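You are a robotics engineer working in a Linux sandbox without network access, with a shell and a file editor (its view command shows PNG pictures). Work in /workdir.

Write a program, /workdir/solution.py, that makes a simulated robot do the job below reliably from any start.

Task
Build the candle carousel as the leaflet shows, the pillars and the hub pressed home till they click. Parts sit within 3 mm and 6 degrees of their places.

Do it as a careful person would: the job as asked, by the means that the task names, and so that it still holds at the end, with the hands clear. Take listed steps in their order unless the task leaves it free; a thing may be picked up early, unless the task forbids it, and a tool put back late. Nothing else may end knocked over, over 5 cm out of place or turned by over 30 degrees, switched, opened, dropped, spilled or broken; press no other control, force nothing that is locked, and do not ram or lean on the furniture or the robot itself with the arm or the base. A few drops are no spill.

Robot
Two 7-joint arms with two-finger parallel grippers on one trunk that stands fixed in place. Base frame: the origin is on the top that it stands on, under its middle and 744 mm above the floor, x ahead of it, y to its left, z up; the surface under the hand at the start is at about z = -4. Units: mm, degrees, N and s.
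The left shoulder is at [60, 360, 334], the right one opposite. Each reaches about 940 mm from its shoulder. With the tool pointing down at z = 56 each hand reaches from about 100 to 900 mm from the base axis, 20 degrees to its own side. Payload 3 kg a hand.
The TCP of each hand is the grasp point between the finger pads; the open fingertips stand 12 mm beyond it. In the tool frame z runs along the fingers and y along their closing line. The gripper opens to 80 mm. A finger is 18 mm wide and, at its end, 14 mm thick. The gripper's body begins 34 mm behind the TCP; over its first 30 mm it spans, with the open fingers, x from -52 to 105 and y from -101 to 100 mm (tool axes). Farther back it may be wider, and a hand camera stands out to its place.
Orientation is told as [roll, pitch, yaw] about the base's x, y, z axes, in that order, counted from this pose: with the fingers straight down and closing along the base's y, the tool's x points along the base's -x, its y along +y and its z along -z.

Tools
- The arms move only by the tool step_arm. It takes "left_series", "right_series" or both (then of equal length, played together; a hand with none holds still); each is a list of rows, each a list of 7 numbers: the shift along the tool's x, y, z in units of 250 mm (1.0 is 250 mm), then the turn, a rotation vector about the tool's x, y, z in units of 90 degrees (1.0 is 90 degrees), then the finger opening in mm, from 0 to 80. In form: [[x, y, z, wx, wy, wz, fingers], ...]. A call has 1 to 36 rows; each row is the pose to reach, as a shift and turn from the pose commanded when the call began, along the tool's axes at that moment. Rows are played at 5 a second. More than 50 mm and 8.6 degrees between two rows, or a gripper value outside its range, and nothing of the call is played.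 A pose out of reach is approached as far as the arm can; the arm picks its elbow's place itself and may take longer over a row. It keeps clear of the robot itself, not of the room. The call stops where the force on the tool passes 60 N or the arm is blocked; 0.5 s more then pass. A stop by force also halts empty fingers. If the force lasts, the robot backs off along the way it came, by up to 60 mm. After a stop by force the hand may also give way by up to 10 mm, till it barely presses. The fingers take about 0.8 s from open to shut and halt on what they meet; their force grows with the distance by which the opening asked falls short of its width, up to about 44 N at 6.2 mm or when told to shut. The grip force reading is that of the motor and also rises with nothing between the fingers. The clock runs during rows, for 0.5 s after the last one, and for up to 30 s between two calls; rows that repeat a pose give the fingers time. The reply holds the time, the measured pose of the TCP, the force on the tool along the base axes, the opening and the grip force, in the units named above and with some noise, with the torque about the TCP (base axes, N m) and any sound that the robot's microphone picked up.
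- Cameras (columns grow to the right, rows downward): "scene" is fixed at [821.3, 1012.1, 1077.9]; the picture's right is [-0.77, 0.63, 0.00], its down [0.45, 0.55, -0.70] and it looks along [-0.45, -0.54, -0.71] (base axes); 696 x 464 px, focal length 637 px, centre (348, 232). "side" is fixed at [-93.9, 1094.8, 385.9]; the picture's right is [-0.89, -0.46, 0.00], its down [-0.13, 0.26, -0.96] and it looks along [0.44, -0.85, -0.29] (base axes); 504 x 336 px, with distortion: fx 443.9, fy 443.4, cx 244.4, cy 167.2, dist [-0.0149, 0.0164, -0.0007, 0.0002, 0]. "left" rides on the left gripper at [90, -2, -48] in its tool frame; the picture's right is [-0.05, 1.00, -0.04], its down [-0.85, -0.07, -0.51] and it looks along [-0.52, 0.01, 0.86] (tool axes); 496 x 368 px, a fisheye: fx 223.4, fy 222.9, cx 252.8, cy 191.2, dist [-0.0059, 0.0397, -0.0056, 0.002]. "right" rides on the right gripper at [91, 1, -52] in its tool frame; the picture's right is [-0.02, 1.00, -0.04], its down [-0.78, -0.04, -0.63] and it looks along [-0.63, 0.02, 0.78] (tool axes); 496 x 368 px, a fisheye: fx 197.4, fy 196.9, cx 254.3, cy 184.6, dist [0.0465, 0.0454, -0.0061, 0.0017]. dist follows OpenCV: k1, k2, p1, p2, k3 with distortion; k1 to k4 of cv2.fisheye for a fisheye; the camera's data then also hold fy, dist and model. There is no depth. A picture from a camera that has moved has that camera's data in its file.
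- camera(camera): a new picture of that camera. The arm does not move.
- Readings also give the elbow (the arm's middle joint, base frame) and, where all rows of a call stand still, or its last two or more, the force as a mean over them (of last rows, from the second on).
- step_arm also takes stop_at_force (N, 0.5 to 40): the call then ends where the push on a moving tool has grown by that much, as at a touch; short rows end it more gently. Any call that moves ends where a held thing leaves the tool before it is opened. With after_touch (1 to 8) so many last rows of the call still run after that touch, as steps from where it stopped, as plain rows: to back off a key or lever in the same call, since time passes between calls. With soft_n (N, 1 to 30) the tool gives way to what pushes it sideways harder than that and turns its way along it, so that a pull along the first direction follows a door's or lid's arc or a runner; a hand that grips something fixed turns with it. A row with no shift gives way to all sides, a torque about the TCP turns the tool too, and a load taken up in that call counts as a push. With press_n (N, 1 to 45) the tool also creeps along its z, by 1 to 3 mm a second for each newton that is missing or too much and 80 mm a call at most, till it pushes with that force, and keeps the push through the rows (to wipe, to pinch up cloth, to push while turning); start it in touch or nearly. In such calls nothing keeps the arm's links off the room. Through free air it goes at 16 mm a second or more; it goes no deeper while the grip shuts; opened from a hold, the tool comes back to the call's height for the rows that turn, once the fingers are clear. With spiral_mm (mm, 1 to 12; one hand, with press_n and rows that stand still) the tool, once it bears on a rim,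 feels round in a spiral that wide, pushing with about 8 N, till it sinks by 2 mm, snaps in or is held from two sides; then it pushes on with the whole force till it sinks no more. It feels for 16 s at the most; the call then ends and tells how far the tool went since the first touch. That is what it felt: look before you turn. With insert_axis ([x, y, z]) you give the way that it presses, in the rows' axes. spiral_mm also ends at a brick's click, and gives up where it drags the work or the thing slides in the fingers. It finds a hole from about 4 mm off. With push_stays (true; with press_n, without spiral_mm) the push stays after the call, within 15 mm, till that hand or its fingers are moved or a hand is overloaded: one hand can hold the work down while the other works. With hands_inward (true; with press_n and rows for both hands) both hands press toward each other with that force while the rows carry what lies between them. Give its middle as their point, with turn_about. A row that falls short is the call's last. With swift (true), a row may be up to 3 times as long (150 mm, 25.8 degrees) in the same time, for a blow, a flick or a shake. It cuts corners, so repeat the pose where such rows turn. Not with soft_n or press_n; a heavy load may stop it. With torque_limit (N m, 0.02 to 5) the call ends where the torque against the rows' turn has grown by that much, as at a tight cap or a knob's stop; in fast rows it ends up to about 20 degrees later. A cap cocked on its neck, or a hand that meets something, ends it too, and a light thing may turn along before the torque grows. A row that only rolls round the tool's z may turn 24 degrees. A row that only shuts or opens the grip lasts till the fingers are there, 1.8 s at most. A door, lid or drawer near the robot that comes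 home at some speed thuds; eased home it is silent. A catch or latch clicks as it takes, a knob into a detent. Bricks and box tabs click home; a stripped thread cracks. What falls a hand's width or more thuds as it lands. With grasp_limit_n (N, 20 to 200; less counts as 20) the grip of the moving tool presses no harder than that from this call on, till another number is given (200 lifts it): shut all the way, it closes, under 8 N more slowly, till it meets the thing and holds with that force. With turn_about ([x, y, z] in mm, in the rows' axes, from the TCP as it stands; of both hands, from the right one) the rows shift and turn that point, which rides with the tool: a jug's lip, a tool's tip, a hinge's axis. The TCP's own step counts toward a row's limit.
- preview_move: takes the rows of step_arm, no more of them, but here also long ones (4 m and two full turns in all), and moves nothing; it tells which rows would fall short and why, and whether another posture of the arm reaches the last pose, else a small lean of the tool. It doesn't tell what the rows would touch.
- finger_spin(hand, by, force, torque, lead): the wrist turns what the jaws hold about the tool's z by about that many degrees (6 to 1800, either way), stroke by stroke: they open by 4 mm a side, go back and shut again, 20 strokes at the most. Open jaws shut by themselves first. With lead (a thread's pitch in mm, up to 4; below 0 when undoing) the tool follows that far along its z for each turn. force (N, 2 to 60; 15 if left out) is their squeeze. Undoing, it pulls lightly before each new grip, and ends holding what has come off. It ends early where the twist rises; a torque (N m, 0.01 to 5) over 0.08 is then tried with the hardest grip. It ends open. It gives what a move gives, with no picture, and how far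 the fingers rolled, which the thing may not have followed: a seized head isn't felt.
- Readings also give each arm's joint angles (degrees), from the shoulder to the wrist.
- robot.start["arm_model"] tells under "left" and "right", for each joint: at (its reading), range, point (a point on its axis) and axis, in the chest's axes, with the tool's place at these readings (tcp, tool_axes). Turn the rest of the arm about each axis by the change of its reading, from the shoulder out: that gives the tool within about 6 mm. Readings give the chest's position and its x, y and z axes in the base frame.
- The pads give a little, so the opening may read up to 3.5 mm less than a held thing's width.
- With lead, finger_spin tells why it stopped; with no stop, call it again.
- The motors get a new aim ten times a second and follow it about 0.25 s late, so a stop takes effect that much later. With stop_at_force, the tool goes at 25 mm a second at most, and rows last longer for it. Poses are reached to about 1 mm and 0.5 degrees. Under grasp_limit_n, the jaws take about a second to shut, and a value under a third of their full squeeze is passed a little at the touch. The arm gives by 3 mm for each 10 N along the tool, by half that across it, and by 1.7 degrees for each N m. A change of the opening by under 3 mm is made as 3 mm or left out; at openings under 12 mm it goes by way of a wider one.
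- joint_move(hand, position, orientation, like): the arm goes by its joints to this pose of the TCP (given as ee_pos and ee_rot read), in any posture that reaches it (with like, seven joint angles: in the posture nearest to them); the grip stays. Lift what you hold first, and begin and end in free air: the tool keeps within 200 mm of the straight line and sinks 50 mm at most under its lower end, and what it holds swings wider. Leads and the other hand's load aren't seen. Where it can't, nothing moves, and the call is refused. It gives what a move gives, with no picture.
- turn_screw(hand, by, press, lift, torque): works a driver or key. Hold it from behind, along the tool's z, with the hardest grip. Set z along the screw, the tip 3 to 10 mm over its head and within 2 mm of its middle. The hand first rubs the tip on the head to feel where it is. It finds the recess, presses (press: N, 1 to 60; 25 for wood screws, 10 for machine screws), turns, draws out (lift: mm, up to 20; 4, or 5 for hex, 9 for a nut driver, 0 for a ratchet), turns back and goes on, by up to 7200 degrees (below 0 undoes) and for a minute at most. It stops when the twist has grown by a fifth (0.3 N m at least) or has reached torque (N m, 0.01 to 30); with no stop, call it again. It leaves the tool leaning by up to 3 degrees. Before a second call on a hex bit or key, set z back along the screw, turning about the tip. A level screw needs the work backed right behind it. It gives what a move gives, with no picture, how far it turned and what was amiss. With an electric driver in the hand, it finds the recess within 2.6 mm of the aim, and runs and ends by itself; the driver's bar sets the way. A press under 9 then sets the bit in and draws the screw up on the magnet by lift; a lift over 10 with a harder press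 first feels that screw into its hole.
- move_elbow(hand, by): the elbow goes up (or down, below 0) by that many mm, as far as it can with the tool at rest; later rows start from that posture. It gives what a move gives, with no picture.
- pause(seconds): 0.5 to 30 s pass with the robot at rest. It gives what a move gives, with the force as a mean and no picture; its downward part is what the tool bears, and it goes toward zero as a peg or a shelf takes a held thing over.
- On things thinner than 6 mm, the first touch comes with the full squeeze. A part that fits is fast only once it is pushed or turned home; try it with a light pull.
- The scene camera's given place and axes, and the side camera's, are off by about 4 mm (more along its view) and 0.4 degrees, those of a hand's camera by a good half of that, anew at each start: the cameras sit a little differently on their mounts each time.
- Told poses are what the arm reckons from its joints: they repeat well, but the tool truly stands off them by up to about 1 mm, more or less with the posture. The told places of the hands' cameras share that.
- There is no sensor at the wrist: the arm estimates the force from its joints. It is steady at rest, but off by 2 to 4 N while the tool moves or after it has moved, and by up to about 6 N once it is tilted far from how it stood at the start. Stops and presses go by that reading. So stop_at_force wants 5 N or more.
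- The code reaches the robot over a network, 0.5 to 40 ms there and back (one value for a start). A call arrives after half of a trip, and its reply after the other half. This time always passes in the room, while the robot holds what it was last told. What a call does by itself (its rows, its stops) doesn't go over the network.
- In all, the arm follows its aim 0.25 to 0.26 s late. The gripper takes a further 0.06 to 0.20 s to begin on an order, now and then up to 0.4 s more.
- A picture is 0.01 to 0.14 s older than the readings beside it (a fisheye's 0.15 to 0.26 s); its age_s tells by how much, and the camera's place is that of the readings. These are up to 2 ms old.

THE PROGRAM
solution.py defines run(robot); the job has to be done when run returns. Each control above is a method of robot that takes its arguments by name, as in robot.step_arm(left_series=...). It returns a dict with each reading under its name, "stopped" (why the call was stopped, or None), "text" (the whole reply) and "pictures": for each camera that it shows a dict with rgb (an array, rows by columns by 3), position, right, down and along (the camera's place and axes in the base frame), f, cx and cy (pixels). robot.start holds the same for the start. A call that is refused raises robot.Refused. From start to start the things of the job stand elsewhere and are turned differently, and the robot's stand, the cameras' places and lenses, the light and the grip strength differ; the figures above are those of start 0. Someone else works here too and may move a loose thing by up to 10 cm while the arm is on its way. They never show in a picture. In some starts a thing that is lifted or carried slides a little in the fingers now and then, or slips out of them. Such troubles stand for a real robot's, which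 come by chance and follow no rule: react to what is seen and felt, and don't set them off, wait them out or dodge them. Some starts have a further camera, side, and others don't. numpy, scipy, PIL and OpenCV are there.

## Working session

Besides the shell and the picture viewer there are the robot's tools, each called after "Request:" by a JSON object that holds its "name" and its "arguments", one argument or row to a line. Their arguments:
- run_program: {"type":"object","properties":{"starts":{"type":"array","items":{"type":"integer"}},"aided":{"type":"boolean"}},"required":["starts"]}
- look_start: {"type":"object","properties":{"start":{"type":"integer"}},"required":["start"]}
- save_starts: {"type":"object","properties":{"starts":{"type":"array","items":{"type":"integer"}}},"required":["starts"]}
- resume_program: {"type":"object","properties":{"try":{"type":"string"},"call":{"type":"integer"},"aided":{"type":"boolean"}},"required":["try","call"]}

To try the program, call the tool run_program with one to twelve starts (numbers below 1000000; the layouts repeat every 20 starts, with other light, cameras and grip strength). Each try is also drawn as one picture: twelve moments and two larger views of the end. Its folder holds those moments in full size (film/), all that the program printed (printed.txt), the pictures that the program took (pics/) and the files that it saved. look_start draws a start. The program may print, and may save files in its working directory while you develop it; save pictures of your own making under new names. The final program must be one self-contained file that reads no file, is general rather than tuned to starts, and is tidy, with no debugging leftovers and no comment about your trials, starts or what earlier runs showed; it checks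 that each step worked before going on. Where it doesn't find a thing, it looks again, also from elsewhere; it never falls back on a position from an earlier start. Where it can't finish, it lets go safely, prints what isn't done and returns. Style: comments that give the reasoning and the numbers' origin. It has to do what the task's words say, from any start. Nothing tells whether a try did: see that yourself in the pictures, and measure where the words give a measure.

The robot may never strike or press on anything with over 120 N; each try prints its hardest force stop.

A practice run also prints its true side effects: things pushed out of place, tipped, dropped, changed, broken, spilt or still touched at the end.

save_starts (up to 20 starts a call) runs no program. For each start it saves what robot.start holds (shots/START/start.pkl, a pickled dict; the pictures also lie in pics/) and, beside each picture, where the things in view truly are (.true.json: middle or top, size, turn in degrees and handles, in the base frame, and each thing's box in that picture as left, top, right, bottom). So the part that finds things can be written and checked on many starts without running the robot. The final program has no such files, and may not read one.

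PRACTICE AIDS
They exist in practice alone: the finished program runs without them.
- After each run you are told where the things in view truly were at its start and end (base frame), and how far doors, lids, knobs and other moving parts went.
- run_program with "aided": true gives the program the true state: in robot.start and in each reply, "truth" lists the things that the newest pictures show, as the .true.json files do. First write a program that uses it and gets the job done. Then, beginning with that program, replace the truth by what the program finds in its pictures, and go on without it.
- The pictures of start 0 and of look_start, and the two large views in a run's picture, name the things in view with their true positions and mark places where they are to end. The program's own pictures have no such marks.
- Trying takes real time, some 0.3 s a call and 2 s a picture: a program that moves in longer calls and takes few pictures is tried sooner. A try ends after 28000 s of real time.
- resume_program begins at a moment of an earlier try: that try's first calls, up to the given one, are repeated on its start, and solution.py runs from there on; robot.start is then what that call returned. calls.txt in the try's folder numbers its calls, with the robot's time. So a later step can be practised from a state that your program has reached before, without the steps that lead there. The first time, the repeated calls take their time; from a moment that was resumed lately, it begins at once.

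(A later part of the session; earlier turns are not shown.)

View /workdir/runs/072_start920626/film.png

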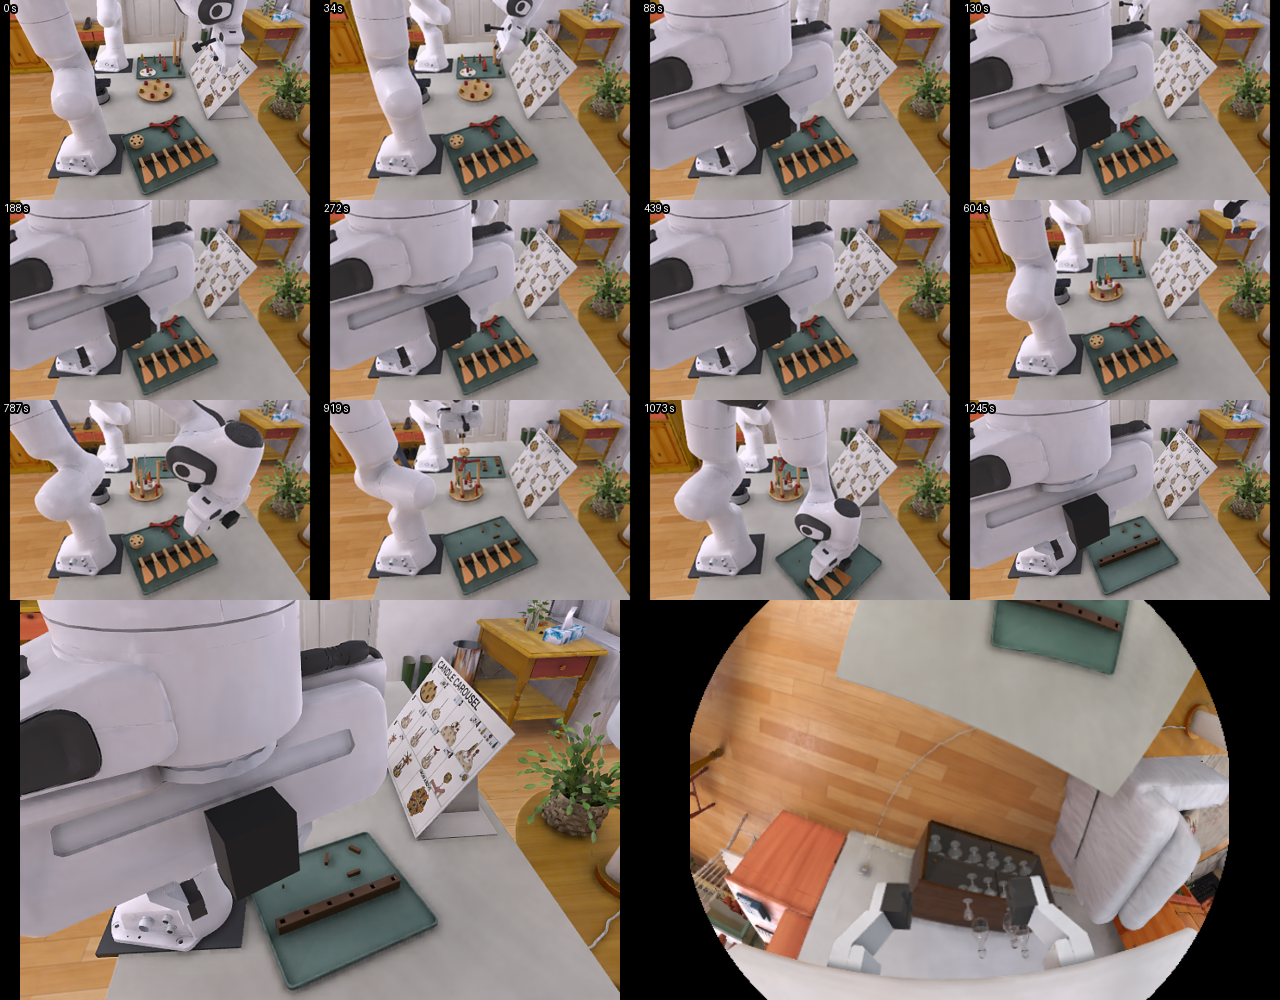

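```bash
cd /workdir && cp -r src src_bak_072 && python3 dev/build.py final out=/workdir/solution_final_072.py && dev/pp.sh 072_start820436 375 450 | grep -v ">> step" ; echo; dev/pp.sh 072_start253499 378 412; grep -a "check vane" runs/072_start920626/printed.txt | sed 's/  */ /g'
```

```text
2521 lines
[375 512s] held candle agr 0.94 n 58 tcp [-0.1 -0.3 0. ] rot [-0.2 -0.4 -0.1] foot [-0.5 -0. -0.1] w 12.9 
[381 516s] held candle agr 0.92 n 58 tcp [-0. 0. -0.] rot [0. 0.1 0. ] foot [0.1 0. 0. ] w 12.9 
[387 521s] feel miss [-0.3 0.1 12.4] dF [-0.6 -0.6 1.5]
[393 527s] feel miss [ 0.1 0.2 12.8] dF [-1.5 0.7 1.3]
[400 533s] feel miss [-0.5 -0.1 13. ] dF [-0.2 1.2 -0.2]
[406 539s] feel miss [ 0.1 0.1 12.1] dF [-0.4 -0.5 -0.5]
[412 544s] feel miss [ 0.2 -0.1 15.8] dF [0.5 1.3 1.8]
[418 549s] feel miss [ 0.3 0.8 15.8] dF [0. 0.9 1.1]
[424 555s] feel miss [-0.5 0.2 12.6] dF [-1. 1.3 1.6]
[425 556s] !! Setback with the candle: it found no way in
[425 556s] PLACE candle right [316. 82. 67.] yaw 68 tilt 21 cost 4.7 q [ 61. 24. 0. 119. -3. 57. -5.] cpu 104
[430 561s] held candle agr 0.93 n 57 tcp [-0.1 0. -0. ] rot [ 0.2 -0.2 0.1] foot [-0.3 -0.2 -0.1] w 12.9 
[436 565s] held candle agr 0.92 n 58 tcp [0. 0. 0.] rot [-0. 0.1 -0. ] foot [0.1 0. 0. ] w 12.9 
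[442 571s] feel miss [ 0.2 0.5 11. ] dF [-0.8 0.2 -1.8]
[450 577s] press [(0.0, -4), (0.1, 3), (-1.9, 7), (-4.0, 10), (-6.4, 12), (-9.0, 12), (-10.1, 17), (-10.1, 25), (-10.3, -4)] [ 0.1 -0.5 -10.3] [-0.6 1.4 -3.5]
 

[380 504s] sight candle agr 0.87 n 27 d [ 0.1 -0.2 0.1] rot [0.1 0.1 0. ] 
[382 508s] feel miss [0.2 0.3 0.5] dF [-0.7 1.2 -1.7]
[384 508s] sight candle agr 0.94 n 72 d [-0.2 -0.1 -0.4] rot [0.1 0. 0. ] 
[390 515s] >> step_arm stopped in row 7 (left hand): the held thing left the tool; the commanded pose is now the measured one []
[391 516s] !! Setback with the candle: the candle left the fingers
[398 525s] search candle {} [('[445.9 392.9 0.8] lean 0.2 yaw 0.0', 0.74)] 0.7s
[398 525s] search candle {'fallen': True} [('[436.3 385.1 2. ] lean 11.7 yaw -91.5', 0.8)] 1.3s
[398 525s] PICK candle left [445. 392. 56.] yaw 148 tilt 31 cost 2.4 q [ -8. 2. 1. 157. 89. 27. 60.] cpu 105
[403 538s] sight candle agr 0.89 n 24 d [-2. 1.4 1. ] rot [ 0.7 1.9 -0.4] 
[405 541s] feel miss [-0.1 0.4 0.5] dF [-2.1 -0.5 0.2]
[407 542s] sight candle agr 0.90 n 81 d [-0.1 -0.4 -0.3] rot [-0.2 -0. 0. ] 
[410 546s] width 13.6 exp 13.7
[410 546s] PLACE candle left [257. 42. 73.] yaw -167 tilt 36 cost 0.8 q [ 66. 1. 1. 157. -71. 38. -36.] cpu 105
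 
[753 937s] check vane agr 0.94 n 127 in seat [ 0.6 -0.4 0.2] lean 2.7 yaw 0.4 
[803 987s] check vane agr 0.88 n 129 in seat [ 0.8 -0.3 0.1] lean 2.5 yaw 0.2 
[847 1036s] check vane agr 0.93 n 116 in seat [-0. -0.1 -0. ] lean 2.6 yaw 0.1 
[910 1107s] check vane agr 0.90 n 128 in seat [ 0.7 -0.1 0.1] lean 1.7 yaw 0.2 
[954 1162s] check vane agr 0.96 n 161 in seat [-0.3 0.1 -0.3] lean 2.1 yaw 0.1 
[1000 1216s] check vane agr 0.92 n 126 in seat [ 0.1 0.1 -0.2] lean 1.9 yaw -0.1 
```

```bash
cd /workdir && rm -f v/a.png && python3 dev/pics.py 072_start920626:954,1000 && python3 - <<'E'
import re,glob,collections,numpy as np
D=collections.defaultdict(list)
for f in glob.glob('runs/0[567]*/printed.txt'):
    if f<'runs/056': continue
    kind=None;cur=[]
    for l in open(f,errors='ignore'):
        m=re.search(r'\] (PICK|PLACE|SLIDE) (\w*)',l)
        if m: kind=m[2] if m[1]=='PLACE' else None
        m=re.search(r'feel miss \[([^]]*)\]',l)
        if m and kind: D[kind].append(float(m[1].split()[2]))
for k,v in D.items():
    c=collections.Counter(np.round(np.array(v)*2)/2); print(k,len(v),' '.join(f'{a:g}:{n}' for a,n in sorted(c.items()) if a>2.5))
E
```

```text
spindle 73 3:3 3.5:1 4:1 4.5:1
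disc 371 3:1
tree 80 3:1
toadstool 83 11.5:4 12:2
bell 78 4:1
candle 230 3:8 3.5:1 4:1 5:1 5.5:5 6.5:3 7:3 7.5:5 8:4 8.5:2 9:2 9.5:1 10:1 11:3 12:3 12.5:8 13:2 14:1 14.5:1 16:2
pillar 213 3:44 3.5:6
crown 285 8:1
hub 71 3:5 3.5:3
vane 455 3:56 3.5:29 4:21 4.5:8 5:8 5.5:1 6:1 7:1 8:2 9:2 11.5:1 17.5:1 18.5:1
```

View /workdir/v/a.png

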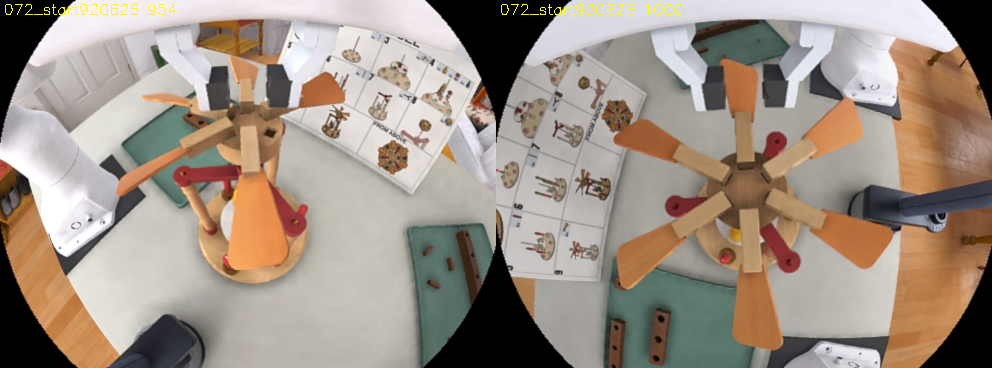

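```bash
cd /workdir && python3 - <<'E'
import sys; sys.path.insert(0,'dev')
from ed import *
sub('k_','''        thing = arm.held
        for ahead, aside in PROBES:
''','''        thing = arm.held
        # A rim stops it after 2 to 4 mm; a tight candle already rubs in its cup a little past that.
        enough = min(4.5 if thing.kind == "candle" else 7, (outside - inside)[2, 3] - 4)
        for ahead, aside in PROBES:
''')
sub('k_','''> min(7, (outside - inside)[2, 3] - 4):''','''> enough:''')
E
grep -ah "Setback" runs/06[0128]*/printed.txt runs/072*/printed.txt runs/05[6-9]*/printed.txt | sed 's/.*Setback[^:]*: //; s/[0-9.]\+/N/g' | sort | uniq -c | sort -rn; sed -n 113,348p src/h_arm.py
```

```text
     18 something was moved
     18 no hand can take it
     13 joint_move was refused: it found no way there; nothing moved
     11 the fingers touched something on their way down
      9 the right arm has no free way
      7 a close look calls for another plan
      6 the disc left the fingers
      5 the tree slid in the fingers
      4 the pillar slid in the fingers
      3 the candle slid in the fingers
      3 forced
      2 the tree left the fingers
      2 the hub does not show where it should be
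      2 the crown slid in the fingers
      2 the candle left the fingers
      1 the vane slid in the fingers
      1 the toadstool was not found
      1 the toadstool slid in the fingers
      1 the right arm stopped: out of reach
      1 the hub left the fingers
      1 the disc slid in the fingers
      1 the crown left the fingers
      1 the bell does not show in the fingers as it was taken
      1 the base does not show where it should be
      1 it was put down, as this grip leads nowhere
      1 it stopped N mm above its place
      1 it has not stayed in its place
      1 it found no way in
    def grip(self, opening, **options):
        opening = float(np.clip(opening, 0, 80))
        if opening != self.opening:
            self.opening = opening
            self.line(self.pose, dwell=1, **options)

    def hand(self, opening):
        key = round(opening), *self.camera.mount[:3, 3].round()
        if key not in self._hands:
            self._hands[key] = hand_shape(key[0], vec(*key[1:]))
        return self._hands[key]

    def links(self, joints):
        """Balls that cover the forearm and the wrist."""
        tool, points, axes = self.chain.forward(joints)
        elbow, wrist, cheek = points[3], points[4], points[4] - 75 * axes[5]
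        balls = [(*elbow, 85), (*wrist, 75), (*cheek, 62), (*apply(tool, (0, 0, -215)), 62)]
        return np.array(balls + [(*(elbow + share * (cheek - elbow)), 70) for share in (0.25, 0.5, 0.75)])

    def fixtures(self, without=()):
        """Balls that cover the things, the post and the shoulders."""
        columns = [(*arm.chain.shoulder[:2], z, radius + berth) for arm, berth in ((self, 0), (self.other, BERTH))
                   for z, radius in ((30, 85), (110, 75), (190, 75), (arm.chain.shoulder[2], 100))]
        return np.vstack([self.world.obstacles(without), CAMERA_POST, columns])

    def surroundings(self):
        """Balls that cover all that this arm must keep off: the fixtures and the other arm."""
        hand = apply(self.other.pose, self.other.hand(80).skin[::6])
        other = np.vstack([self.other.links(self.other.joints), np.c_[hand, np.zeros(len(hand))]])
        load = self.other.held.skin if self.other.held else np.zeros((0, 3))
        return np.vstack([self.fixtures(), self.barred, other + (0, 0, 0, BERTH), np.c_[load, np.zeros(len(load))]])

    def gap(self, shape, T, balls):
        """How far a shape at T stays from the balls, up to 30 mm."""
        near = balls[norm(balls[:, :3] - apply(T, shape.middle)) - balls[:, 3] < shape.radius + 30]
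        centres, big = apply(inverse(T), near[:, :3]), near[:, 3] > 30
        distance = shape.distance(centres)
        if big.any():  # that bound is too low so far from the shape
            distance[big] = cdist(centres[big], shape.skin).min(1)
        return (distance - near[:, 3]).min(initial=30)

    def link_gap(self, joints, balls):
        links = self.links(joints)
        gaps = (cdist(links[:, :3], balls[:, :3]) - balls[:, 3]).min(1)
        return min((np.minimum(gaps, links[:, 2] - self.world.table) - links[:, 3]).min(),
                   norm(links[1, :3] - self.other.chain.shoulder) - WRIST_BERTH)

    def riders(self, tool):
        return [(self.hand(self.width), tool)] + ([(self.held.shape, tool @ self.held.local)] if self.held else [])

    def laden(self, shape, local):
        """A stand-in for this arm, for working out its ways before it has taken a part."""
        twin = copy(self)
        twin.riders = lambda tool: [*self.riders(tool), (shape, tool @ local)]
        return twin

    def room(self, tool, balls):
        """How far the hand and what it holds stay from the balls and above what isn't known."""
        return min(min(self.gap(shape, T, balls), apply(T, shape.skin)[:, 2].min() - self.world.floor)
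                   for shape, T in self.riders(tool))

    def rooms(self, tool, balls):
        """How far they stay from the things, and from the robot, whose balls are the big ones."""
        return vec(*(min(self.gap(shape, T, balls[(balls[:, 3] > 30) == big]) for shape, T in self.riders(tool))
                     for big in (False, True)))

    def is_clear(self, joints, balls):
        return self.room(self.chain.forward(joints)[0], balls) > TRAVEL_GAP and self.link_gap(joints, balls) > 5

    def can_step(self, goal):
        """Whether a short straight move to goal is free and within reach."""
        joints, balls = self.chain.solve(goal, self.joints), self.surroundings()
        return (self.chain.is_easy(joints) and self.link_gap(joints, balls) > 5
                and all(self.room(between(self.pose, goal, share), balls) > 8 for share in (0.25, 0.5, 0.75, 1)))

    def ways_up(self, joints, balls):
        """Yields the ways from this posture up into clear air, as (tool poses, last posture).

        They bend aside where they must, first of all away from a shoulder, which bulges and folds the elbow.
        """
        path = [self.chain.forward(joints)[0]]
        outward = bearing(min((path[0][:3, 3] - arm.chain.shoulder for arm in (self, self.other)), key=norm))
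        room = self.rooms(path[0], balls)
        for _ in range(10):
            if self.is_clear(joints, balls):
                yield path, joints
            for angle, aside in [(0, 0), *product((0, 180, 90, -90, 45, -45), (15, 35))]:
                T = shifted(path[-1], polar(aside, outward + angle, 40))
                higher, needed = self.chain.solve(T, joints), np.minimum(8, room if aside else room - 4)
                if (self.chain.is_easy(higher) and self.link_gap(higher, balls) > min(0, self.link_gap(joints, balls))
                        and all((self.rooms(between(path[-1], T, share), balls) > needed).all()
                                for share in ((0.33, 0.67, 1) if aside else (1,)))):
                    break
            else:
                return
            path, joints = [*path, T], higher

    def can_leave(self, joints, balls):
        """Whether a way up leads as high as most things reach."""
        return any(path[-1][2, 3] > self.world.table + 200 for path, _ in self.ways_up(joints, balls))

    def route(self, start, posture):
        """The lowest way between postures: (path up, postures before and after crossing over, path down), or None."""
        balls = self.surroundings()
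        pairs = product(self.ways_up(start, balls), self.ways_up(posture, balls))
        for (up, first), (down, last) in sorted(pairs, key=lambda pair: np.hypot(len(pair[0][0]), len(pair[1][0]))):
            shares = np.linspace(0, 1, 3 + int(np.abs((last - first) * (2, 2, 2, 2, 1, 1, 0.5)).max() / 4))
            if all(self.is_clear(first + share * (last - first), balls) for share in [*shares[3::4], *shares]):
                return up[1:], first, last, down[-2::-1]
        return None

    def climb(self):
        """Backs out of a tight spot step by step, each toward the most room; tells whether the hand has moved.

        Upward and along the fingers it may leave the elbow to the robot; sideways it goes only in an easy posture.
        """
        def merit(way):
            room = np.min([self.rooms(shifted(self.pose, far * way), balls) for far in (13, 27, 40)], axis=0)
            joints = self.chain.solve(shifted(self.pose, 40 * way), self.joints)
            easy = (self.chain.is_easy(joints)
                    and self.link_gap(joints, balls) > min(0, self.link_gap(self.joints, balls)))
            if (room < needed).any() or not (easy or any(way is other for other in ways[:2])):
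                return -np.inf
            return room.sum() + 20 * way[2] + (easy and 40 + 40 * self.can_leave(joints, balls))

        balls, start = self.surroundings(), self.pose
        needed = np.minimum(3, self.rooms(start, balls) - 4)
        for _ in range(8):
            ways = [UP, -self.pose[:3, 2], *(unit(polar(1, angle, 0.2)) for angle in range(0, 360, 45))]
            if self.can_leave(self.joints, balls) or merit(way := max(ways, key=merit)) == -np.inf:
                break
            self.move(shifted(self.pose, 40 * way), 100)
        return norm((self.pose - start)[:3, 3]) > 10

    def travel(self, posture, route=None):
        """Rises as far as needed, crosses over by the joints and comes down to the posture."""
        route = route or self.route(self.joints, posture) or (self.climb() and self.route(self.joints, posture))
        if not route:
            # A detour with the hand high up and far out, where it has room to turn.
            via = (self.joints + posture) / 2
            via[1:6] = -10, 0, 100, 0, 90
            first, route = self.route(self.joints, via), self.route(via, posture)
            if not (first and route):
                if not len(self.barred):
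                    raise Failed(f"the {self.name} arm has no free way")
                self.barred = self.barred[:0]
                return self.travel(posture)
            self.travel(via, first)
        up, first, last, down = route
        if up:
            self.move(up, 210)
            if np.abs(self.joints - first).max() > 25:  # the robot has put its elbow elsewhere
                return self.travel(posture)
        # Short legs keep the robot's own path close to the one that was checked.
        first = self.joints
        legs = 1 + int(np.abs((last - first) * (1, 1, 1, 1, 1, 1, 0.5)).max() / 80)
        for leg in range(1, legs + 1):
            self.swing(first + (last - first) * leg / legs)
        self.refused, self.barred = False, self.barred[:0]
        if down:
            self.move(down)

    def swing(self, joints):
        T = self.chain.forward(joints)[0]
        angles = Rotation.from_matrix(T[:3, :3] @ FINGERS_DOWN).as_euler("xyz", degrees=True)
        try:
            reply = self.call("joint_move", hand=self.name, position=T[:3, 3].tolist(),
                              orientation=angles.tolist(), like=joints.tolist())
        except Refused:
            if self.refused:  # there is no better way, so the tool is led along this one row by row
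                return self.move([self.chain.forward(on)[0] for on in np.linspace(self.joints, joints, 7)[1:]])
            self.refused, self.barred = True, vec(*T[:3, 3], 40)[None]
            raise
        self.expect_arrival(reply, T)

    @property
    def is_parked(self):
        return norm(self.rest[:3, 3] - self.pose[:3, 3]) < 30

    def park(self):
        if not self.is_parked:
            self.travel(self.chain.postures(self.rest)[0])

    def viewpoint(self, eye, yaw, tilt):
        """The tool's pose that brings the camera to eye."""
        axes = tool_axes(yaw, tilt)
        return pose(eye - axes @ self.camera.mount[:3, 3], axes)

    def look_from(self, choices):
        """A view from the first of these tool poses that can be reached, else None."""
        balls = self.surroundings()
        for goal in choices:
            for posture in self.chain.postures(goal)[:1] if self.room(goal, balls) > TRAVEL_GAP else []:
                route = self.is_clear(posture, balls) and self.route(self.joints, posture)
                if route:
                    self.travel(posture, route)
                    return self.look()
        return None

    def look_past(self, distance):
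        """Views from both sides of where the hand stands, past what it holds."""
        here, views = self.pose, []
        ahead = bearing(here[:3, 1]) - 90
        for side in (-1, 1):
            choices = (shifted(here, polar(distance, ahead + side * angle, up))
                       for up in (0, 15) for angle in (60, 90, 30))
            aside = next(filter(self.can_step, choices), None)
            if aside is not None:
                self.move(aside)
                views.append(self.look())
                self.move(here)
        return views

    def look_at(self, point, distances, turns):
        """A view of a point, from the first distance and (yaw, tilt) of the hand that can be reached, as a list."""
        view = self.look_from(self.viewpoint(point - far * (tool_axes(*turned) @ GAZE), *turned)
                              for far, turned in product(distances, turns))
        return [view] if view else []

    def look_around(self, point, distance=260.0, sides=(-50, 50)):
        """Views of a point from above, one from each side of the line from the shoulder."""
        heading, views = bearing(point - self.chain.shoulder), []
        for side in sides:
            turns = [(heading + share * side, tilt) for share, tilt in ((1, 0), (1.7, 0), (1, 15), (0.5, 40))]
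            views += self.look_at(point, distance + vec(0, 70, 150, 250), turns)
        return views

    def look_across(self, point):
        """A view from the side, under the other hand, after which this arm parks again."""
        facing = bearing(self.chain.shoulder - point)  # tilted at this yaw, the fingers point away from the shoulder
        # The other hand's wrist, 50 mm in radius and 100 mm behind its TCP, hides what it holds from some sides.
        turns = [turned for turned in product(facing - self.side * vec(40, 70, 10, 100, -30), (80, 95, 60))
                 if angle_between(tool_axes(*turned) @ GAZE, self.other.pose[:3, 2]) > 28]
        views = self.look_at(point, (230, 290, 360), turns)
        self.park()
        return views
```

```bash
cd /workdir && grep -ac "no free way" runs/06[0128]*/printed.txt runs/072*/printed.txt runs/05[6-9]*/printed.txt | grep -v ":0"; awk 'length>120{print FILENAME": "FNR}' src/*.py; python3 dev/build.py
```

```text
runs/068_start375333/printed.txt:1
runs/056_start4071/printed.txt:9
2656 lines
```

Request:
{"name": "run_program", "arguments": {
  "starts": [242668,353689,464690,575711,686732,797753,808774,919795,120816,231837,342858,453879]
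}}

```text
start 242668: the program ran to its end; ended at 1120 s after 939 calls; force stops 0; side effects: none; picture: runs/073_start242668/film.png
truly, at the start (base frame, mm): carousel base middle [394.0, -54.0, 16.0], turned -122.0 degrees; spindle middle [473.0, 208.0, 105.0], turned -91.0 degrees; carousel disc middle [278.0, 226.0, 15.0], turned -2.0 degrees; fir tree middle [278.0, 390.0, 29.0], turned -32.0 degrees; toadstool middle [248.0, 428.0, 22.0], turned -21.0 degrees; wooden bell middle [220.0, 338.0, 23.0], turned -2.0 degrees; three-armed crown middle [423.0, -290.0, 20.0], turned 86.0 degrees; vane middle [227.0, -424.0, 23.0], turned -92.0 degrees; vane middle [276.0, -426.0, 23.0], turned -92.0 degrees; vane middle [326.0, -428.0, 23.0], turned -92.0 degrees; vane middle [375.0, -430.0, 23.0], turned -92.0 degrees; vane middle [425.0, -432.0, 23.0], turned -92.0 degrees; vane middle [474.0, -435.0, 23.0], turned -92.0 degrees; small red candle middle [361.0, 364.0, 35.0], turned 73.0 degrees; small red candle middle [362.0, 306.0, 35.0], turned -15.0 degrees; small red candle middle [383.0, 260.0, 35.0], turned 161.0 degrees
truly, at the end (base frame, mm): carousel base middle [394.0, -54.0, 16.0], turned -122.0 degrees; spindle middle [394.0, -54.0, 122.0], turned -120.0 degrees; carousel disc middle [395.0, -54.0, 62.0], turned -121.0 degrees; fir tree middle [365.0, -36.0, 82.0], turned 80.0 degrees; toadstool middle [394.0, -88.0, 75.0], turned 108.0 degrees; wooden bell middle [425.0, -37.0, 76.0], turned 34.0 degrees; three-armed crown middle [395.0, -35.0, 192.0], turned 88.0 degrees; vane middle [427.0, -108.0, 252.0], turned -59.0 degrees; vane middle [361.0, 2.0, 251.0], turned 121.0 degrees; vane middle [330.0, -54.0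, 251.0], turned -179.0 degrees; vane middle [458.0, -52.0, 252.0], turned 1.0 degrees; vane middle [363.0, -109.0, 252.0], turned -119.0 degrees; vane middle [425.0, 3.0, 251.0], turned 61.0 degrees; small red candle middle [328.0, -12.0, 52.0], turned -79.0 degrees; small red candle middle [392.0, -133.0, 52.0], turned -120.0 degrees; small red candle middle [465.0, -17.0, 52.0], turned 176.0 degrees

start 353689: the program ran to its end; ended at 1107 s after 940 calls; force stops 0; side effects: none; picture: runs/073_start353689/film.png
truly, at the start (base frame, mm): carousel base middle [339.0, -43.0, 13.0], turned -60.0 degrees; spindle middle [474.0, 172.0, 95.0], turned -91.0 degrees; carousel disc middle [284.0, 208.0, 12.0], turned -82.0 degrees; fir tree middle [271.0, 367.0, 25.0], turned -176.0 degrees; toadstool middle [321.0, 306.0, 18.0], turned -83.0 degrees; wooden bell middle [256.0, 294.0, 19.0], turned -165.0 degrees; three-armed crown middle [420.0, -312.0, 18.0], turned -16.0 degrees; vane middle [262.0, -435.0, 19.0], turned -97.0 degrees; vane middle [308.0, -440.0, 19.0], turned -97.0 degrees; vane middle [354.0, -446.0, 19.0], turned -97.0 degrees; vane middle [400.0, -451.0, 19.0], turned -97.0 degrees; vane middle [446.0, -457.0, 19.0], turned -97.0 degrees; vane middle [492.0, -463.0, 19.0], turned -97.0 degrees; small red candle middle [386.0, 309.0, 30.0], turned 173.0 degrees; small red candle middle [385.0, 265.0, 30.0], turned 119.0 degrees; small red candle middle [404.0, 217.0, 30.0], turned -32.0 degrees
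truly, at the end (base frame, mm): carousel base middle [338.0, -43.0, 13.0], turned -61.0 degrees; spindle middle [339.0, -43.0, 111.0], turned -122.0 degrees; carousel disc middle [338.0, -44.0, 55.0], turned -56.0 degrees; fir tree middle [311.0, -62.0, 74.0], turned -41.0 degrees; toadstool middle [367.0, -58.0, 67.0], turned 64.0 degrees; wooden bell middle [336.0, -11.0, 68.0], turned -82.0 degrees; three-armed crown middle [354.0, -35.0, 177.0], turned 29.0 degrees; vane middle [279.0, -46.0, 233.0], turned -178.0 degrees; vane middle [371.0, -94.0, 233.0], turned -58.0 degrees; vane middle [399.0, -41.0, 232.0], turned 2.0 degrees; vane middle [311.0, -96.0, 233.0], turned -118.0 degrees; vane middle [367.0, 10.0, 232.0], turned 62.0 degrees; vane middle [307.0, 7.0, 232.0], turned 122.0 degrees; small red candle middle [274.0, -80.0, 46.0], turned 118.0 degrees; small red candle middle [339.0, 31.0, 46.0], turned -6.0 degrees; small red candle middle [402.0, -80.0, 46.0], turned 45.0 degrees

start 464690: the program ran to its end; ended at 1185 s after 991 calls; force stops 0; side effects: none; picture: runs/073_start464690/film.png
truly, at the start (base frame, mm): carousel base middle [304.0, 3.0, 22.0], turned -102.0 degrees; spindle middle [503.0, 183.0, 105.0], turned -91.0 degrees; carousel disc middle [291.0, 207.0, 21.0], turned -113.0 degrees; fir tree middle [261.0, 390.0, 34.0], turned -72.0 degrees; toadstool middle [252.0, 279.0, 27.0], turned -51.0 degrees; wooden bell middle [309.0, 352.0, 28.0], turned 100.0 degrees; three-armed crown middle [369.0, -237.0, 25.0], turned 66.0 degrees; vane middle [222.0, -424.0, 28.0], turned -82.0 degrees; vane middle [268.0, -418.0, 28.0], turned -82.0 degrees; vane middle [315.0, -411.0, 28.0], turned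 -82.0 degrees; vane middle [361.0, -405.0, 28.0], turned -82.0 degrees; vane middle [408.0, -399.0, 28.0], turned -82.0 degrees; vane middle [454.0, -393.0, 28.0], turned -82.0 degrees; small red candle middle [412.0, 321.0, 39.0], turned -91.0 degrees; small red candle middle [412.0, 276.0, 39.0], turned -1.0 degrees; small red candle middle [401.0, 207.0, 39.0], turned 121.0 degrees
truly, at the end (base frame, mm): carousel base middle [337.0, -44.0, 22.0], turned -105.0 degrees; spindle middle [337.0, -44.0, 121.0], turned -129.0 degrees; carousel disc middle [337.0, -44.0, 65.0], turned 134.0 degrees; fir tree middle [361.0, -22.0, 83.0], turned -120.0 degrees; toadstool middle [306.0, -36.0, 77.0], turned 122.0 degrees; wooden bell middle [345.0, -76.0, 78.0], turned 31.0 degrees; three-armed crown middle [353.0, -49.0, 188.0], turned -15.0 degrees; vane middle [318.0, -101.0, 245.0], turned -109.0 degrees; vane middle [357.0, 14.0, 244.0], turned 71.0 degrees; vane middle [378.0, -89.0, 244.0], turned -49.0 degrees; vane middle [298.0, 2.0, 244.0], turned 131.0 degrees; vane middle [278.0, -55.0, 245.0], turned -169.0 degrees; vane middle [397.0, -32.0, 244.0], turned 11.0 degrees; small red candle middle [356.0, -118.0, 55.0], turned 13.0 degrees; small red candle middle [264.0, -25.0, 55.0], turned -64.0 degrees; small red candle middle [390.0, 9.0, 55.0], turned -147.0 degrees

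start 575711: the program ran to its end; ended at 1169 s after 934 calls; force stops 0; side effects: none; picture: runs/073_start575711/film.png
truly, at the start (base frame, mm): carousel base middle [292.0, 6.0, 19.0], turned -56.0 degrees; spindle middle [450.0, 229.0, 103.0], turned -84.0 degrees; carousel disc middle [238.0, 236.0, 18.0], turned 77.0 degrees; fir tree middle [194.0, 299.0, 31.0], turned 100.0 degrees; toadstool middle [243.0, 348.0, 25.0], turned 46.0 degrees; wooden bell middle [210.0, 407.0, 26.0], turned 171.0 degrees; three-armed crown middle [462.0, -297.0, 22.0], turned 91.0 degrees; vane middle [266.0, -424.0, 25.0], turned -92.0 degrees; vane middle [313.0, -426.0, 25.0], turned -92.0 degrees; vane middle [360.0, -428.0, 25.0], turned -92.0 degrees; vane middle [406.0, -430.0, 25.0], turned -92.0 degrees; vane middle [453.0, -432.0, 25.0], turned -92.0 degrees; vane middle [500.0, -434.0, 25.0], turned -92.0 degrees; small red candle middle [345.0, 350.0, 37.0], turned 69.0 degrees; small red candle middle [350.0, 305.0, 37.0], turned -65.0 degrees; small red candle middle [354.0, 261.0, 37.0], turned -138.0 degrees
truly, at the end (base frame, mm): carousel base middle [291.0, 6.0, 19.0], turned -56.0 degrees; spindle middle [292.0, 6.0, 119.0], turned -125.0 degrees; carousel disc middle [291.0, 6.0, 62.0], turned -52.0 degrees; fir tree middle [266.0, -14.0, 81.0], turned 29.0 degrees; toadstool middle [322.0, -6.0, 74.0], turned 12.0 degrees; wooden bell middle [287.0, 38.0, 75.0], turned 178.0 degrees; three-armed crown middle [276.0, 14.0, 185.0], turned 154.0 degrees; vane middle [266.0, -47.0, 242.0], turned -116.0 degrees; vane middle [232.0, 3.0, 242.0], turned -176.0 degrees; vane middle [326.0, -43.0, 242.0], turned -56.0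 degrees; vane middle [318.0, 62.0, 241.0], turned 64.0 degrees; vane middle [353.0, 12.0, 241.0], turned 4.0 degrees; vane middle [258.0, 57.0, 241.0], turned 124.0 degrees; small red candle middle [230.0, -36.0, 52.0], turned -40.0 degrees; small red candle middle [286.0, 80.0, 53.0], turned 115.0 degrees; small red candle middle [359.0, -27.0, 52.0], turned -114.0 degrees

start 686732: the program ran to its end; ended at 1352 s after 1107 calls; force stops 0; side effects: none; picture: runs/073_start686732/film.png
truly, at the start (base frame, mm): carousel base middle [340.0, -46.0, 14.0], turned -105.0 degrees; spindle middle [455.0, 209.0, 97.0], turned -92.0 degrees; carousel disc middle [268.0, 227.0, 13.0], turned 75.0 degrees; fir tree middle [216.0, 346.0, 26.0], turned -178.0 degrees; toadstool middle [272.0, 355.0, 19.0], turned 136.0 degrees; wooden bell middle [236.0, 411.0, 20.0], turned -92.0 degrees; three-armed crown middle [374.0, -226.0, 9.0], turned -169.0 degrees; vane middle [274.0, -478.0, 20.0], turned -76.0 degrees; vane middle [320.0, -467.0, 20.0], turned -76.0 degrees; vane middle [365.0, -456.0, 20.0], turned -76.0 degrees; vane middle [410.0, -445.0, 20.0], turned -76.0 degrees; vane middle [455.0, -434.0, 20.0], turned -76.0 degrees; vane middle [500.0, -422.0, 20.0], turned -76.0 degrees; small red candle middle [369.0, 348.0, 31.0], turned -92.0 degrees; small red candle middle [367.0, 303.0, 31.0], turned -179.0 degrees; small red candle middle [365.0, 259.0, 31.0], turned -164.0 degrees
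truly, at the end (base frame, mm): carousel base middle [341.0, -45.0, 14.0], turned -104.0 degrees; spindle middle [341.0, -45.0, 113.0], turned -129.0 degrees; carousel disc middle [341.0, -45.0, 56.0], turned -105.0 degrees; fir tree middle [310.0, -37.0, 75.0], turned -43.0 degrees; toadstool middle [350.0, -76.0, 69.0], turned 30.0 degrees; wooden bell middle [364.0, -22.0, 69.0], turned -141.0 degrees; three-armed crown middle [358.0, -49.0, 179.0], turned -14.0 degrees; vane middle [283.0, -58.0, 235.0], turned -166.0 degrees; vane middle [325.0, -102.0, 235.0], turned -106.0 degrees; vane middle [383.0, -87.0, 235.0], turned -46.0 degrees; vane middle [299.0, -1.0, 234.0], turned 134.0 degrees; vane middle [400.0, -30.0, 234.0], turned 14.0 degrees; vane middle [358.0, 14.0, 234.0], turned 74.0 degrees; small red candle middle [269.0, -26.0, 47.0], turned -177.0 degrees; small red candle middle [393.0, 7.0, 47.0], turned 8.0 degrees; small red candle middle [361.0, -117.0, 47.0], turned -179.0 degrees

start 797753: the program ran to its end; ended at 1245 s after 1051 calls; force stops 0; side effects: none; picture: runs/073_start797753/film.png
truly, at the start (base frame, mm): carousel base middle [367.0, -132.0, 19.0], turned -113.0 degrees; spindle middle [423.0, 56.0, 104.0], turned -78.0 degrees; carousel disc middle [235.0, 46.0, 18.0], turned 117.0 degrees; fir tree middle [173.0, 127.0, 31.0], turned 102.0 degrees; toadstool middle [209.0, 152.0, 24.0], turned 52.0 degrees; wooden bell middle [175.0, 182.0, 25.0], turned 57.0 degrees; three-armed crown middle [446.0, -398.0, 23.0], turned -78.0 degrees; vane middle [293.0, -557.0, 25.0], turned -78.0 degrees; vane middle [340.0, -548.0, 25.0], turned -78.0 degrees; vane middle [387.0, -538.0, 25.0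], turned -78.0 degrees; vane middle [434.0, -528.0, 25.0], turned -78.0 degrees; vane middle [480.0, -519.0, 25.0], turned -78.0 degrees; vane middle [527.0, -509.0, 25.0], turned -78.0 degrees; small red candle middle [307.0, 174.0, 36.0], turned -61.0 degrees; small red candle middle [293.0, 135.0, 36.0], turned -26.0 degrees; small red candle middle [300.0, 96.0, 36.0], turned 157.0 degrees
truly, at the end (base frame, mm): carousel base middle [328.0, -172.0, 19.0], turned -113.0 degrees; spindle middle [328.0, -172.0, 120.0], turned -109.0 degrees; carousel disc middle [328.0, -172.0, 62.0], turned 126.0 degrees; fir tree middle [355.0, -152.0, 81.0], turned -151.0 degrees; toadstool middle [298.0, -159.0, 75.0], turned 142.0 degrees; wooden bell middle [331.0, -206.0, 76.0], turned 20.0 degrees; three-armed crown middle [326.0, -155.0, 188.0], turned 97.0 degrees; vane middle [307.0, -230.0, 246.0], turned -111.0 degrees; vane middle [268.0, -182.0, 246.0], turned -171.0 degrees; vane middle [351.0, -114.0, 245.0], turned 69.0 degrees; vane middle [390.0, -162.0, 245.0], turned 9.0 degrees; vane middle [290.0, -124.0, 246.0], turned 129.0 degrees; vane middle [368.0, -220.0, 245.0], turned -51.0 degrees; small red candle middle [257.0, -142.0, 52.0], turned -118.0 degrees; small red candle middle [337.0, -248.0, 52.0], turned 130.0 degrees; small red candle middle [389.0, -127.0, 52.0], turned -119.0 degrees

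start 808774: the program ran to its end; ended at 1199 s after 999 calls; force stops 0; side effects: none; picture: runs/073_start808774/film.png
truly, at the start (base frame, mm): carousel base middle [349.0, -38.0, 13.0], turned -86.0 degrees; spindle middle [510.0, 226.0, 96.0], turned -77.0 degrees; carousel disc middle [294.0, 220.0, 12.0], turned -123.0 degrees; fir tree middle [285.0, 343.0, 25.0], turned 160.0 degrees; toadstool middle [242.0, 274.0, 19.0], turned -125.0 degrees; wooden bell middle [226.0, 366.0, 19.0], turned -66.0 degrees; three-armed crown middle [426.0, -322.0, 15.0], turned -19.0 degrees; vane middle [246.0, -479.0, 19.0], turned -88.0 degrees; vane middle [293.0, -478.0, 19.0], turned -88.0 degrees; vane middle [339.0, -477.0, 19.0], turned -88.0 degrees; vane middle [386.0, -475.0, 19.0], turned -88.0 degrees; vane middle [433.0, -474.0, 19.0], turned -88.0 degrees; vane middle [479.0, -473.0, 19.0], turned -88.0 degrees; small red candle middle [390.0, 337.0, 30.0], turned 175.0 degrees; small red candle middle [400.0, 294.0, 30.0], turned 170.0 degrees; small red candle middle [410.0, 250.0, 30.0], turned 176.0 degrees
truly, at the end (base frame, mm): carousel base middle [348.0, -39.0, 13.0], turned -86.0 degrees; spindle middle [348.0, -38.0, 112.0], turned -112.0 degrees; carousel disc middle [348.0, -39.0, 56.0], turned 36.0 degrees; fir tree middle [368.0, -65.0, 75.0], turned 142.0 degrees; toadstool middle [361.0, -9.0, 68.0], turned -21.0 degrees; wooden bell middle [315.0, -43.0, 69.0], turned 94.0 degrees; three-armed crown middle [341.0, -54.0, 179.0], turned -116.0 degrees; vane middle [299.0, -71.0, 235.0], turned -146.0 degrees; vane middle [399.0, -3.0, 234.0], turned 34.0 degrees; vane middle [353.0, -97.0, 235.0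], turned -86.0 degrees; vane middle [344.0, 23.0, 234.0], turned 94.0 degrees; vane middle [294.0, -11.0, 235.0], turned 154.0 degrees; vane middle [403.0, -63.0, 235.0], turned -26.0 degrees; small red candle middle [390.0, -100.0, 46.0], turned -142.0 degrees; small red candle middle [274.0, -44.0, 46.0], turned 113.0 degrees; small red candle middle [381.0, 29.0, 46.0], turned 10.0 degrees

start 919795: the program ran to its end; ended at 1162 s after 959 calls; force stops 0; side effects: none; picture: runs/073_start919795/film.png
truly, at the start (base frame, mm): carousel base middle [385.0, -126.0, 15.0], turned -84.0 degrees; spindle middle [461.0, 130.0, 104.0], turned -81.0 degrees; carousel disc middle [269.0, 118.0, 14.0], turned 146.0 degrees; fir tree middle [243.0, 257.0, 28.0], turned -55.0 degrees; toadstool middle [180.0, 206.0, 21.0], turned -123.0 degrees; wooden bell middle [199.0, 282.0, 22.0], turned 157.0 degrees; three-armed crown middle [438.0, -361.0, 19.0], turned 49.0 degrees; vane middle [269.0, -537.0, 22.0], turned -86.0 degrees; vane middle [319.0, -533.0, 22.0], turned -86.0 degrees; vane middle [368.0, -530.0, 22.0], turned -86.0 degrees; vane middle [417.0, -526.0, 22.0], turned -86.0 degrees; vane middle [467.0, -523.0, 22.0], turned -86.0 degrees; vane middle [516.0, -519.0, 22.0], turned -86.0 degrees; small red candle middle [345.0, 258.0, 34.0], turned -114.0 degrees; small red candle middle [353.0, 211.0, 34.0], turned -98.0 degrees; small red candle middle [368.0, 136.0, 34.0], turned -129.0 degrees
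truly, at the end (base frame, mm): carousel base middle [385.0, -125.0, 15.0], turned -84.0 degrees; spindle middle [385.0, -124.0, 121.0], turned -100.0 degrees; carousel disc middle [385.0, -125.0, 61.0], turned 140.0 degrees; fir tree middle [407.0, -98.0, 80.0], turned 73.0 degrees; toadstool middle [351.0, -119.0, 74.0], turned 18.0 degrees; wooden bell middle [397.0, -156.0, 75.0], turned 164.0 degrees; three-armed crown middle [375.0, -109.0, 191.0], turned 126.0 degrees; vane middle [391.0, -187.0, 251.0], turned -85.0 degrees; vane middle [327.0, -96.0, 250.0], turned 155.0 degrees; vane middle [443.0, -150.0, 251.0], turned -25.0 degrees; vane middle [438.0, -87.0, 250.0], turned 35.0 degrees; vane middle [380.0, -59.0, 250.0], turned 95.0 degrees; vane middle [333.0, -160.0, 251.0], turned -145.0 degrees; small red candle middle [307.0, -133.0, 51.0], turned -180.0 degrees; small red candle middle [432.0, -189.0, 51.0], turned -21.0 degrees; small red candle middle [418.0, -53.0, 51.0], turned 22.0 degrees

start 120816: the program ran to its end; ended at 1264 s after 1029 calls; force stops 0; side effects: none; picture: runs/073_start120816/film.png
truly, at the start (base frame, mm): carousel base middle [335.0, 9.0, 15.0], turned -46.0 degrees; spindle middle [461.0, 193.0, 98.0], turned -90.0 degrees; carousel disc middle [282.0, 206.0, 14.0], turned -155.0 degrees; fir tree middle [233.0, 290.0, 27.0], turned 131.0 degrees; toadstool middle [249.0, 386.0, 20.0], turned 55.0 degrees; wooden bell middle [272.0, 321.0, 21.0], turned 64.0 degrees; three-armed crown middle [412.0, -260.0, 19.0], turned 56.0 degrees; vane middle [269.0, -436.0, 21.0], turned -85.0 degrees; vane middle [316.0, -433.0, 21.0], turned -85.0 degrees; vane middle [362.0, -429.0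, 21.0], turned -85.0 degrees; vane middle [409.0, -425.0, 21.0], turned -85.0 degrees; vane middle [455.0, -421.0, 21.0], turned -85.0 degrees; vane middle [501.0, -417.0, 21.0], turned -85.0 degrees; small red candle middle [370.0, 330.0, 32.0], turned -30.0 degrees; small red candle middle [349.0, 290.0, 32.0], turned -95.0 degrees; small red candle middle [347.0, 230.0, 32.0], turned 18.0 degrees
truly, at the end (base frame, mm): carousel base middle [335.0, 8.0, 15.0], turned -46.0 degrees; spindle middle [336.0, 9.0, 114.0], turned -122.0 degrees; carousel disc middle [336.0, 9.0, 57.0], turned -46.0 degrees; fir tree middle [312.0, -14.0, 76.0], turned 55.0 degrees; toadstool middle [367.0, 0.0, 70.0], turned -10.0 degrees; wooden bell middle [328.0, 41.0, 70.0], turned 127.0 degrees; three-armed crown middle [348.0, 21.0, 180.0], turned 44.0 degrees; vane middle [320.0, -48.0, 236.0], turned -105.0 degrees; vane middle [379.0, -33.0, 236.0], turned -45.0 degrees; vane middle [294.0, 53.0, 236.0], turned 135.0 degrees; vane middle [352.0, 68.0, 235.0], turned 75.0 degrees; vane middle [278.0, -5.0, 236.0], turned -165.0 degrees; vane middle [394.0, 25.0, 236.0], turned 15.0 degrees; small red candle middle [317.0, 81.0, 48.0], turned -142.0 degrees; small red candle middle [282.0, -44.0, 48.0], turned 131.0 degrees; small red candle middle [407.0, -12.0, 48.0], turned -11.0 degrees

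start 231837: the program ran to its end; ended at 1223 s after 985 calls; force stops 0; side effects: none; picture: runs/073_start231837/film.png
truly, at the start (base frame, mm): carousel base middle [368.0, 20.0, 16.0], turned -91.0 degrees; spindle middle [475.0, 228.0, 100.0], turned -83.0 degrees; carousel disc middle [277.0, 235.0, 15.0], turned -30.0 degrees; fir tree middle [220.0, 295.0, 28.0], turned 29.0 degrees; toadstool middle [269.0, 364.0, 22.0], turned 59.0 degrees; wooden bell middle [209.0, 395.0, 23.0], turned 80.0 degrees; three-armed crown middle [444.0, -240.0, 19.0], turned -70.0 degrees; vane middle [272.0, -460.0, 22.0], turned -81.0 degrees; vane middle [318.0, -453.0, 22.0], turned -81.0 degrees; vane middle [365.0, -446.0, 22.0], turned -81.0 degrees; vane middle [411.0, -439.0, 22.0], turned -81.0 degrees; vane middle [458.0, -432.0, 22.0], turned -81.0 degrees; vane middle [504.0, -425.0, 22.0], turned -81.0 degrees; small red candle middle [366.0, 353.0, 33.0], turned 19.0 degrees; small red candle middle [372.0, 308.0, 33.0], turned 132.0 degrees; small red candle middle [377.0, 263.0, 33.0], turned -94.0 degrees
truly, at the end (base frame, mm): carousel base middle [368.0, 20.0, 16.0], turned -91.0 degrees; spindle middle [369.0, 21.0, 116.0], turned -116.0 degrees; carousel disc middle [369.0, 21.0, 59.0], turned 29.0 degrees; fir tree middle [385.0, -8.0, 78.0], turned -44.0 degrees; toadstool middle [386.0, 49.0, 71.0], turned 82.0 degrees; wooden bell middle [336.0, 21.0, 72.0], turned 164.0 degrees; three-armed crown middle [386.0, 20.0, 183.0], turned -1.0 degrees; vane middle [369.0, -39.0, 240.0], turned -91.0 degrees; vane middle [316.0, -8.0, 240.0], turned -151.0 degrees; vane middle [317.0, 53.0, 240.0], turned 149.0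 degrees; vane middle [423.0, 51.0, 239.0], turned 29.0 degrees; vane middle [422.0, -10.0, 239.0], turned -31.0 degrees; vane middle [370.0, 82.0, 239.0], turned 89.0 degrees; small red candle middle [293.0, 22.0, 49.0], turned -67.0 degrees; small red candle middle [408.0, 85.0, 49.0], turned -98.0 degrees; small red candle middle [405.0, -46.0, 49.0], turned -108.0 degrees

start 342858: the program ran to its end; ended at 1197 s after 982 calls; force stops 0; side effects: none; picture: runs/073_start342858/film.png
truly, at the start (base frame, mm): carousel base middle [367.0, -129.0, 15.0], turned -102.0 degrees; spindle middle [431.0, 104.0, 103.0], turned -89.0 degrees; carousel disc middle [220.0, 137.0, 14.0], turned -45.0 degrees; fir tree middle [243.0, 257.0, 28.0], turned -89.0 degrees; toadstool middle [195.0, 221.0, 21.0], turned 113.0 degrees; wooden bell middle [176.0, 298.0, 22.0], turned 34.0 degrees; three-armed crown middle [419.0, -408.0, 19.0], turned 83.0 degrees; vane middle [214.0, -549.0, 21.0], turned -90.0 degrees; vane middle [263.0, -549.0, 21.0], turned -90.0 degrees; vane middle [312.0, -549.0, 21.0], turned -90.0 degrees; vane middle [361.0, -548.0, 21.0], turned -90.0 degrees; vane middle [410.0, -548.0, 21.0], turned -90.0 degrees; vane middle [460.0, -547.0, 21.0], turned -90.0 degrees; small red candle middle [331.0, 245.0, 33.0], turned 163.0 degrees; small red candle middle [332.0, 198.0, 33.0], turned -61.0 degrees; small red candle middle [334.0, 151.0, 33.0], turned -145.0 degrees
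truly, at the end (base frame, mm): carousel base middle [367.0, -129.0, 15.0], turned -102.0 degrees; spindle middle [367.0, -128.0, 120.0], turned -102.0 degrees; carousel disc middle [367.0, -129.0, 60.0], turned 138.0 degrees; fir tree middle [390.0, -104.0, 79.0], turned 38.0 degrees; toadstool middle [333.0, -122.0, 73.0], turned -25.0 degrees; wooden bell middle [378.0, -162.0, 74.0], turned 10.0 degrees; three-armed crown middle [361.0, -111.0, 189.0], turned 108.0 degrees; vane middle [355.0, -190.0, 249.0], turned -101.0 degrees; vane middle [307.0, -148.0, 249.0], turned -161.0 degrees; vane middle [320.0, -86.0, 248.0], turned 139.0 degrees; vane middle [416.0, -169.0, 249.0], turned -41.0 degrees; vane middle [428.0, -107.0, 248.0], turned 19.0 degrees; vane middle [380.0, -65.0, 248.0], turned 79.0 degrees; small red candle middle [290.0, -112.0, 50.0], turned 79.0 degrees; small red candle middle [391.0, -204.0, 50.0], turned -3.0 degrees; small red candle middle [419.0, -71.0, 50.0], turned -49.0 degrees

start 453879: the program ran to its end; ended at 1207 s after 1019 calls; force stops 0; side effects: none; picture: runs/073_start453879/film.png
truly, at the start (base frame, mm): carousel base middle [334.0, 27.0, 18.0], turned -101.0 degrees; spindle middle [515.0, 238.0, 106.0], turned -97.0 degrees; carousel disc middle [293.0, 279.0, 18.0], turned -22.0 degrees; fir tree middle [352.0, 411.0, 31.0], turned -97.0 degrees; toadstool middle [277.0, 374.0, 24.0], turned 114.0 degrees; wooden bell middle [283.0, 484.0, 25.0], turned -125.0 degrees; three-armed crown middle [375.0, -169.0, 15.0], turned -88.0 degrees; vane middle [213.0, -405.0, 25.0], turned -90.0 degrees; vane middle [262.0, -405.0, 25.0], turned -90.0 degrees; vane middle [311.0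, -405.0, 25.0], turned -90.0 degrees; vane middle [360.0, -405.0, 25.0], turned -90.0 degrees; vane middle [409.0, -405.0, 25.0], turned -90.0 degrees; vane middle [457.0, -405.0, 25.0], turned -90.0 degrees; small red candle middle [438.0, 386.0, 37.0], turned -97.0 degrees; small red candle middle [431.0, 339.0, 37.0], turned -153.0 degrees; small red candle middle [425.0, 293.0, 37.0], turned -17.0 degrees
truly, at the end (base frame, mm): carousel base middle [334.0, 27.0, 18.0], turned -101.0 degrees; spindle middle [334.0, 27.0, 122.0], turned -130.0 degrees; carousel disc middle [333.0, 27.0, 63.0], turned 20.0 degrees; fir tree middle [345.0, -6.0, 83.0], turned 145.0 degrees; toadstool middle [355.0, 53.0, 76.0], turned 122.0 degrees; wooden bell middle [299.0, 32.0, 77.0], turned 69.0 degrees; three-armed crown middle [322.0, 14.0, 192.0], turned -131.0 degrees; vane middle [275.0, 6.0, 251.0], turned -159.0 degrees; vane middle [393.0, 51.0, 250.0], turned 21.0 degrees; vane middle [383.0, -11.0, 251.0], turned -39.0 degrees; vane middle [285.0, 68.0, 250.0], turned 141.0 degrees; vane middle [324.0, -34.0, 251.0], turned -99.0 degrees; vane middle [344.0, 91.0, 250.0], turned 81.0 degrees; small red candle middle [257.0, 42.0, 53.0], turned -37.0 degrees; small red candle middle [385.0, 86.0, 53.0], turned -33.0 degrees; small red candle middle [359.0, -47.0, 53.0], turned 19.0 degrees
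```

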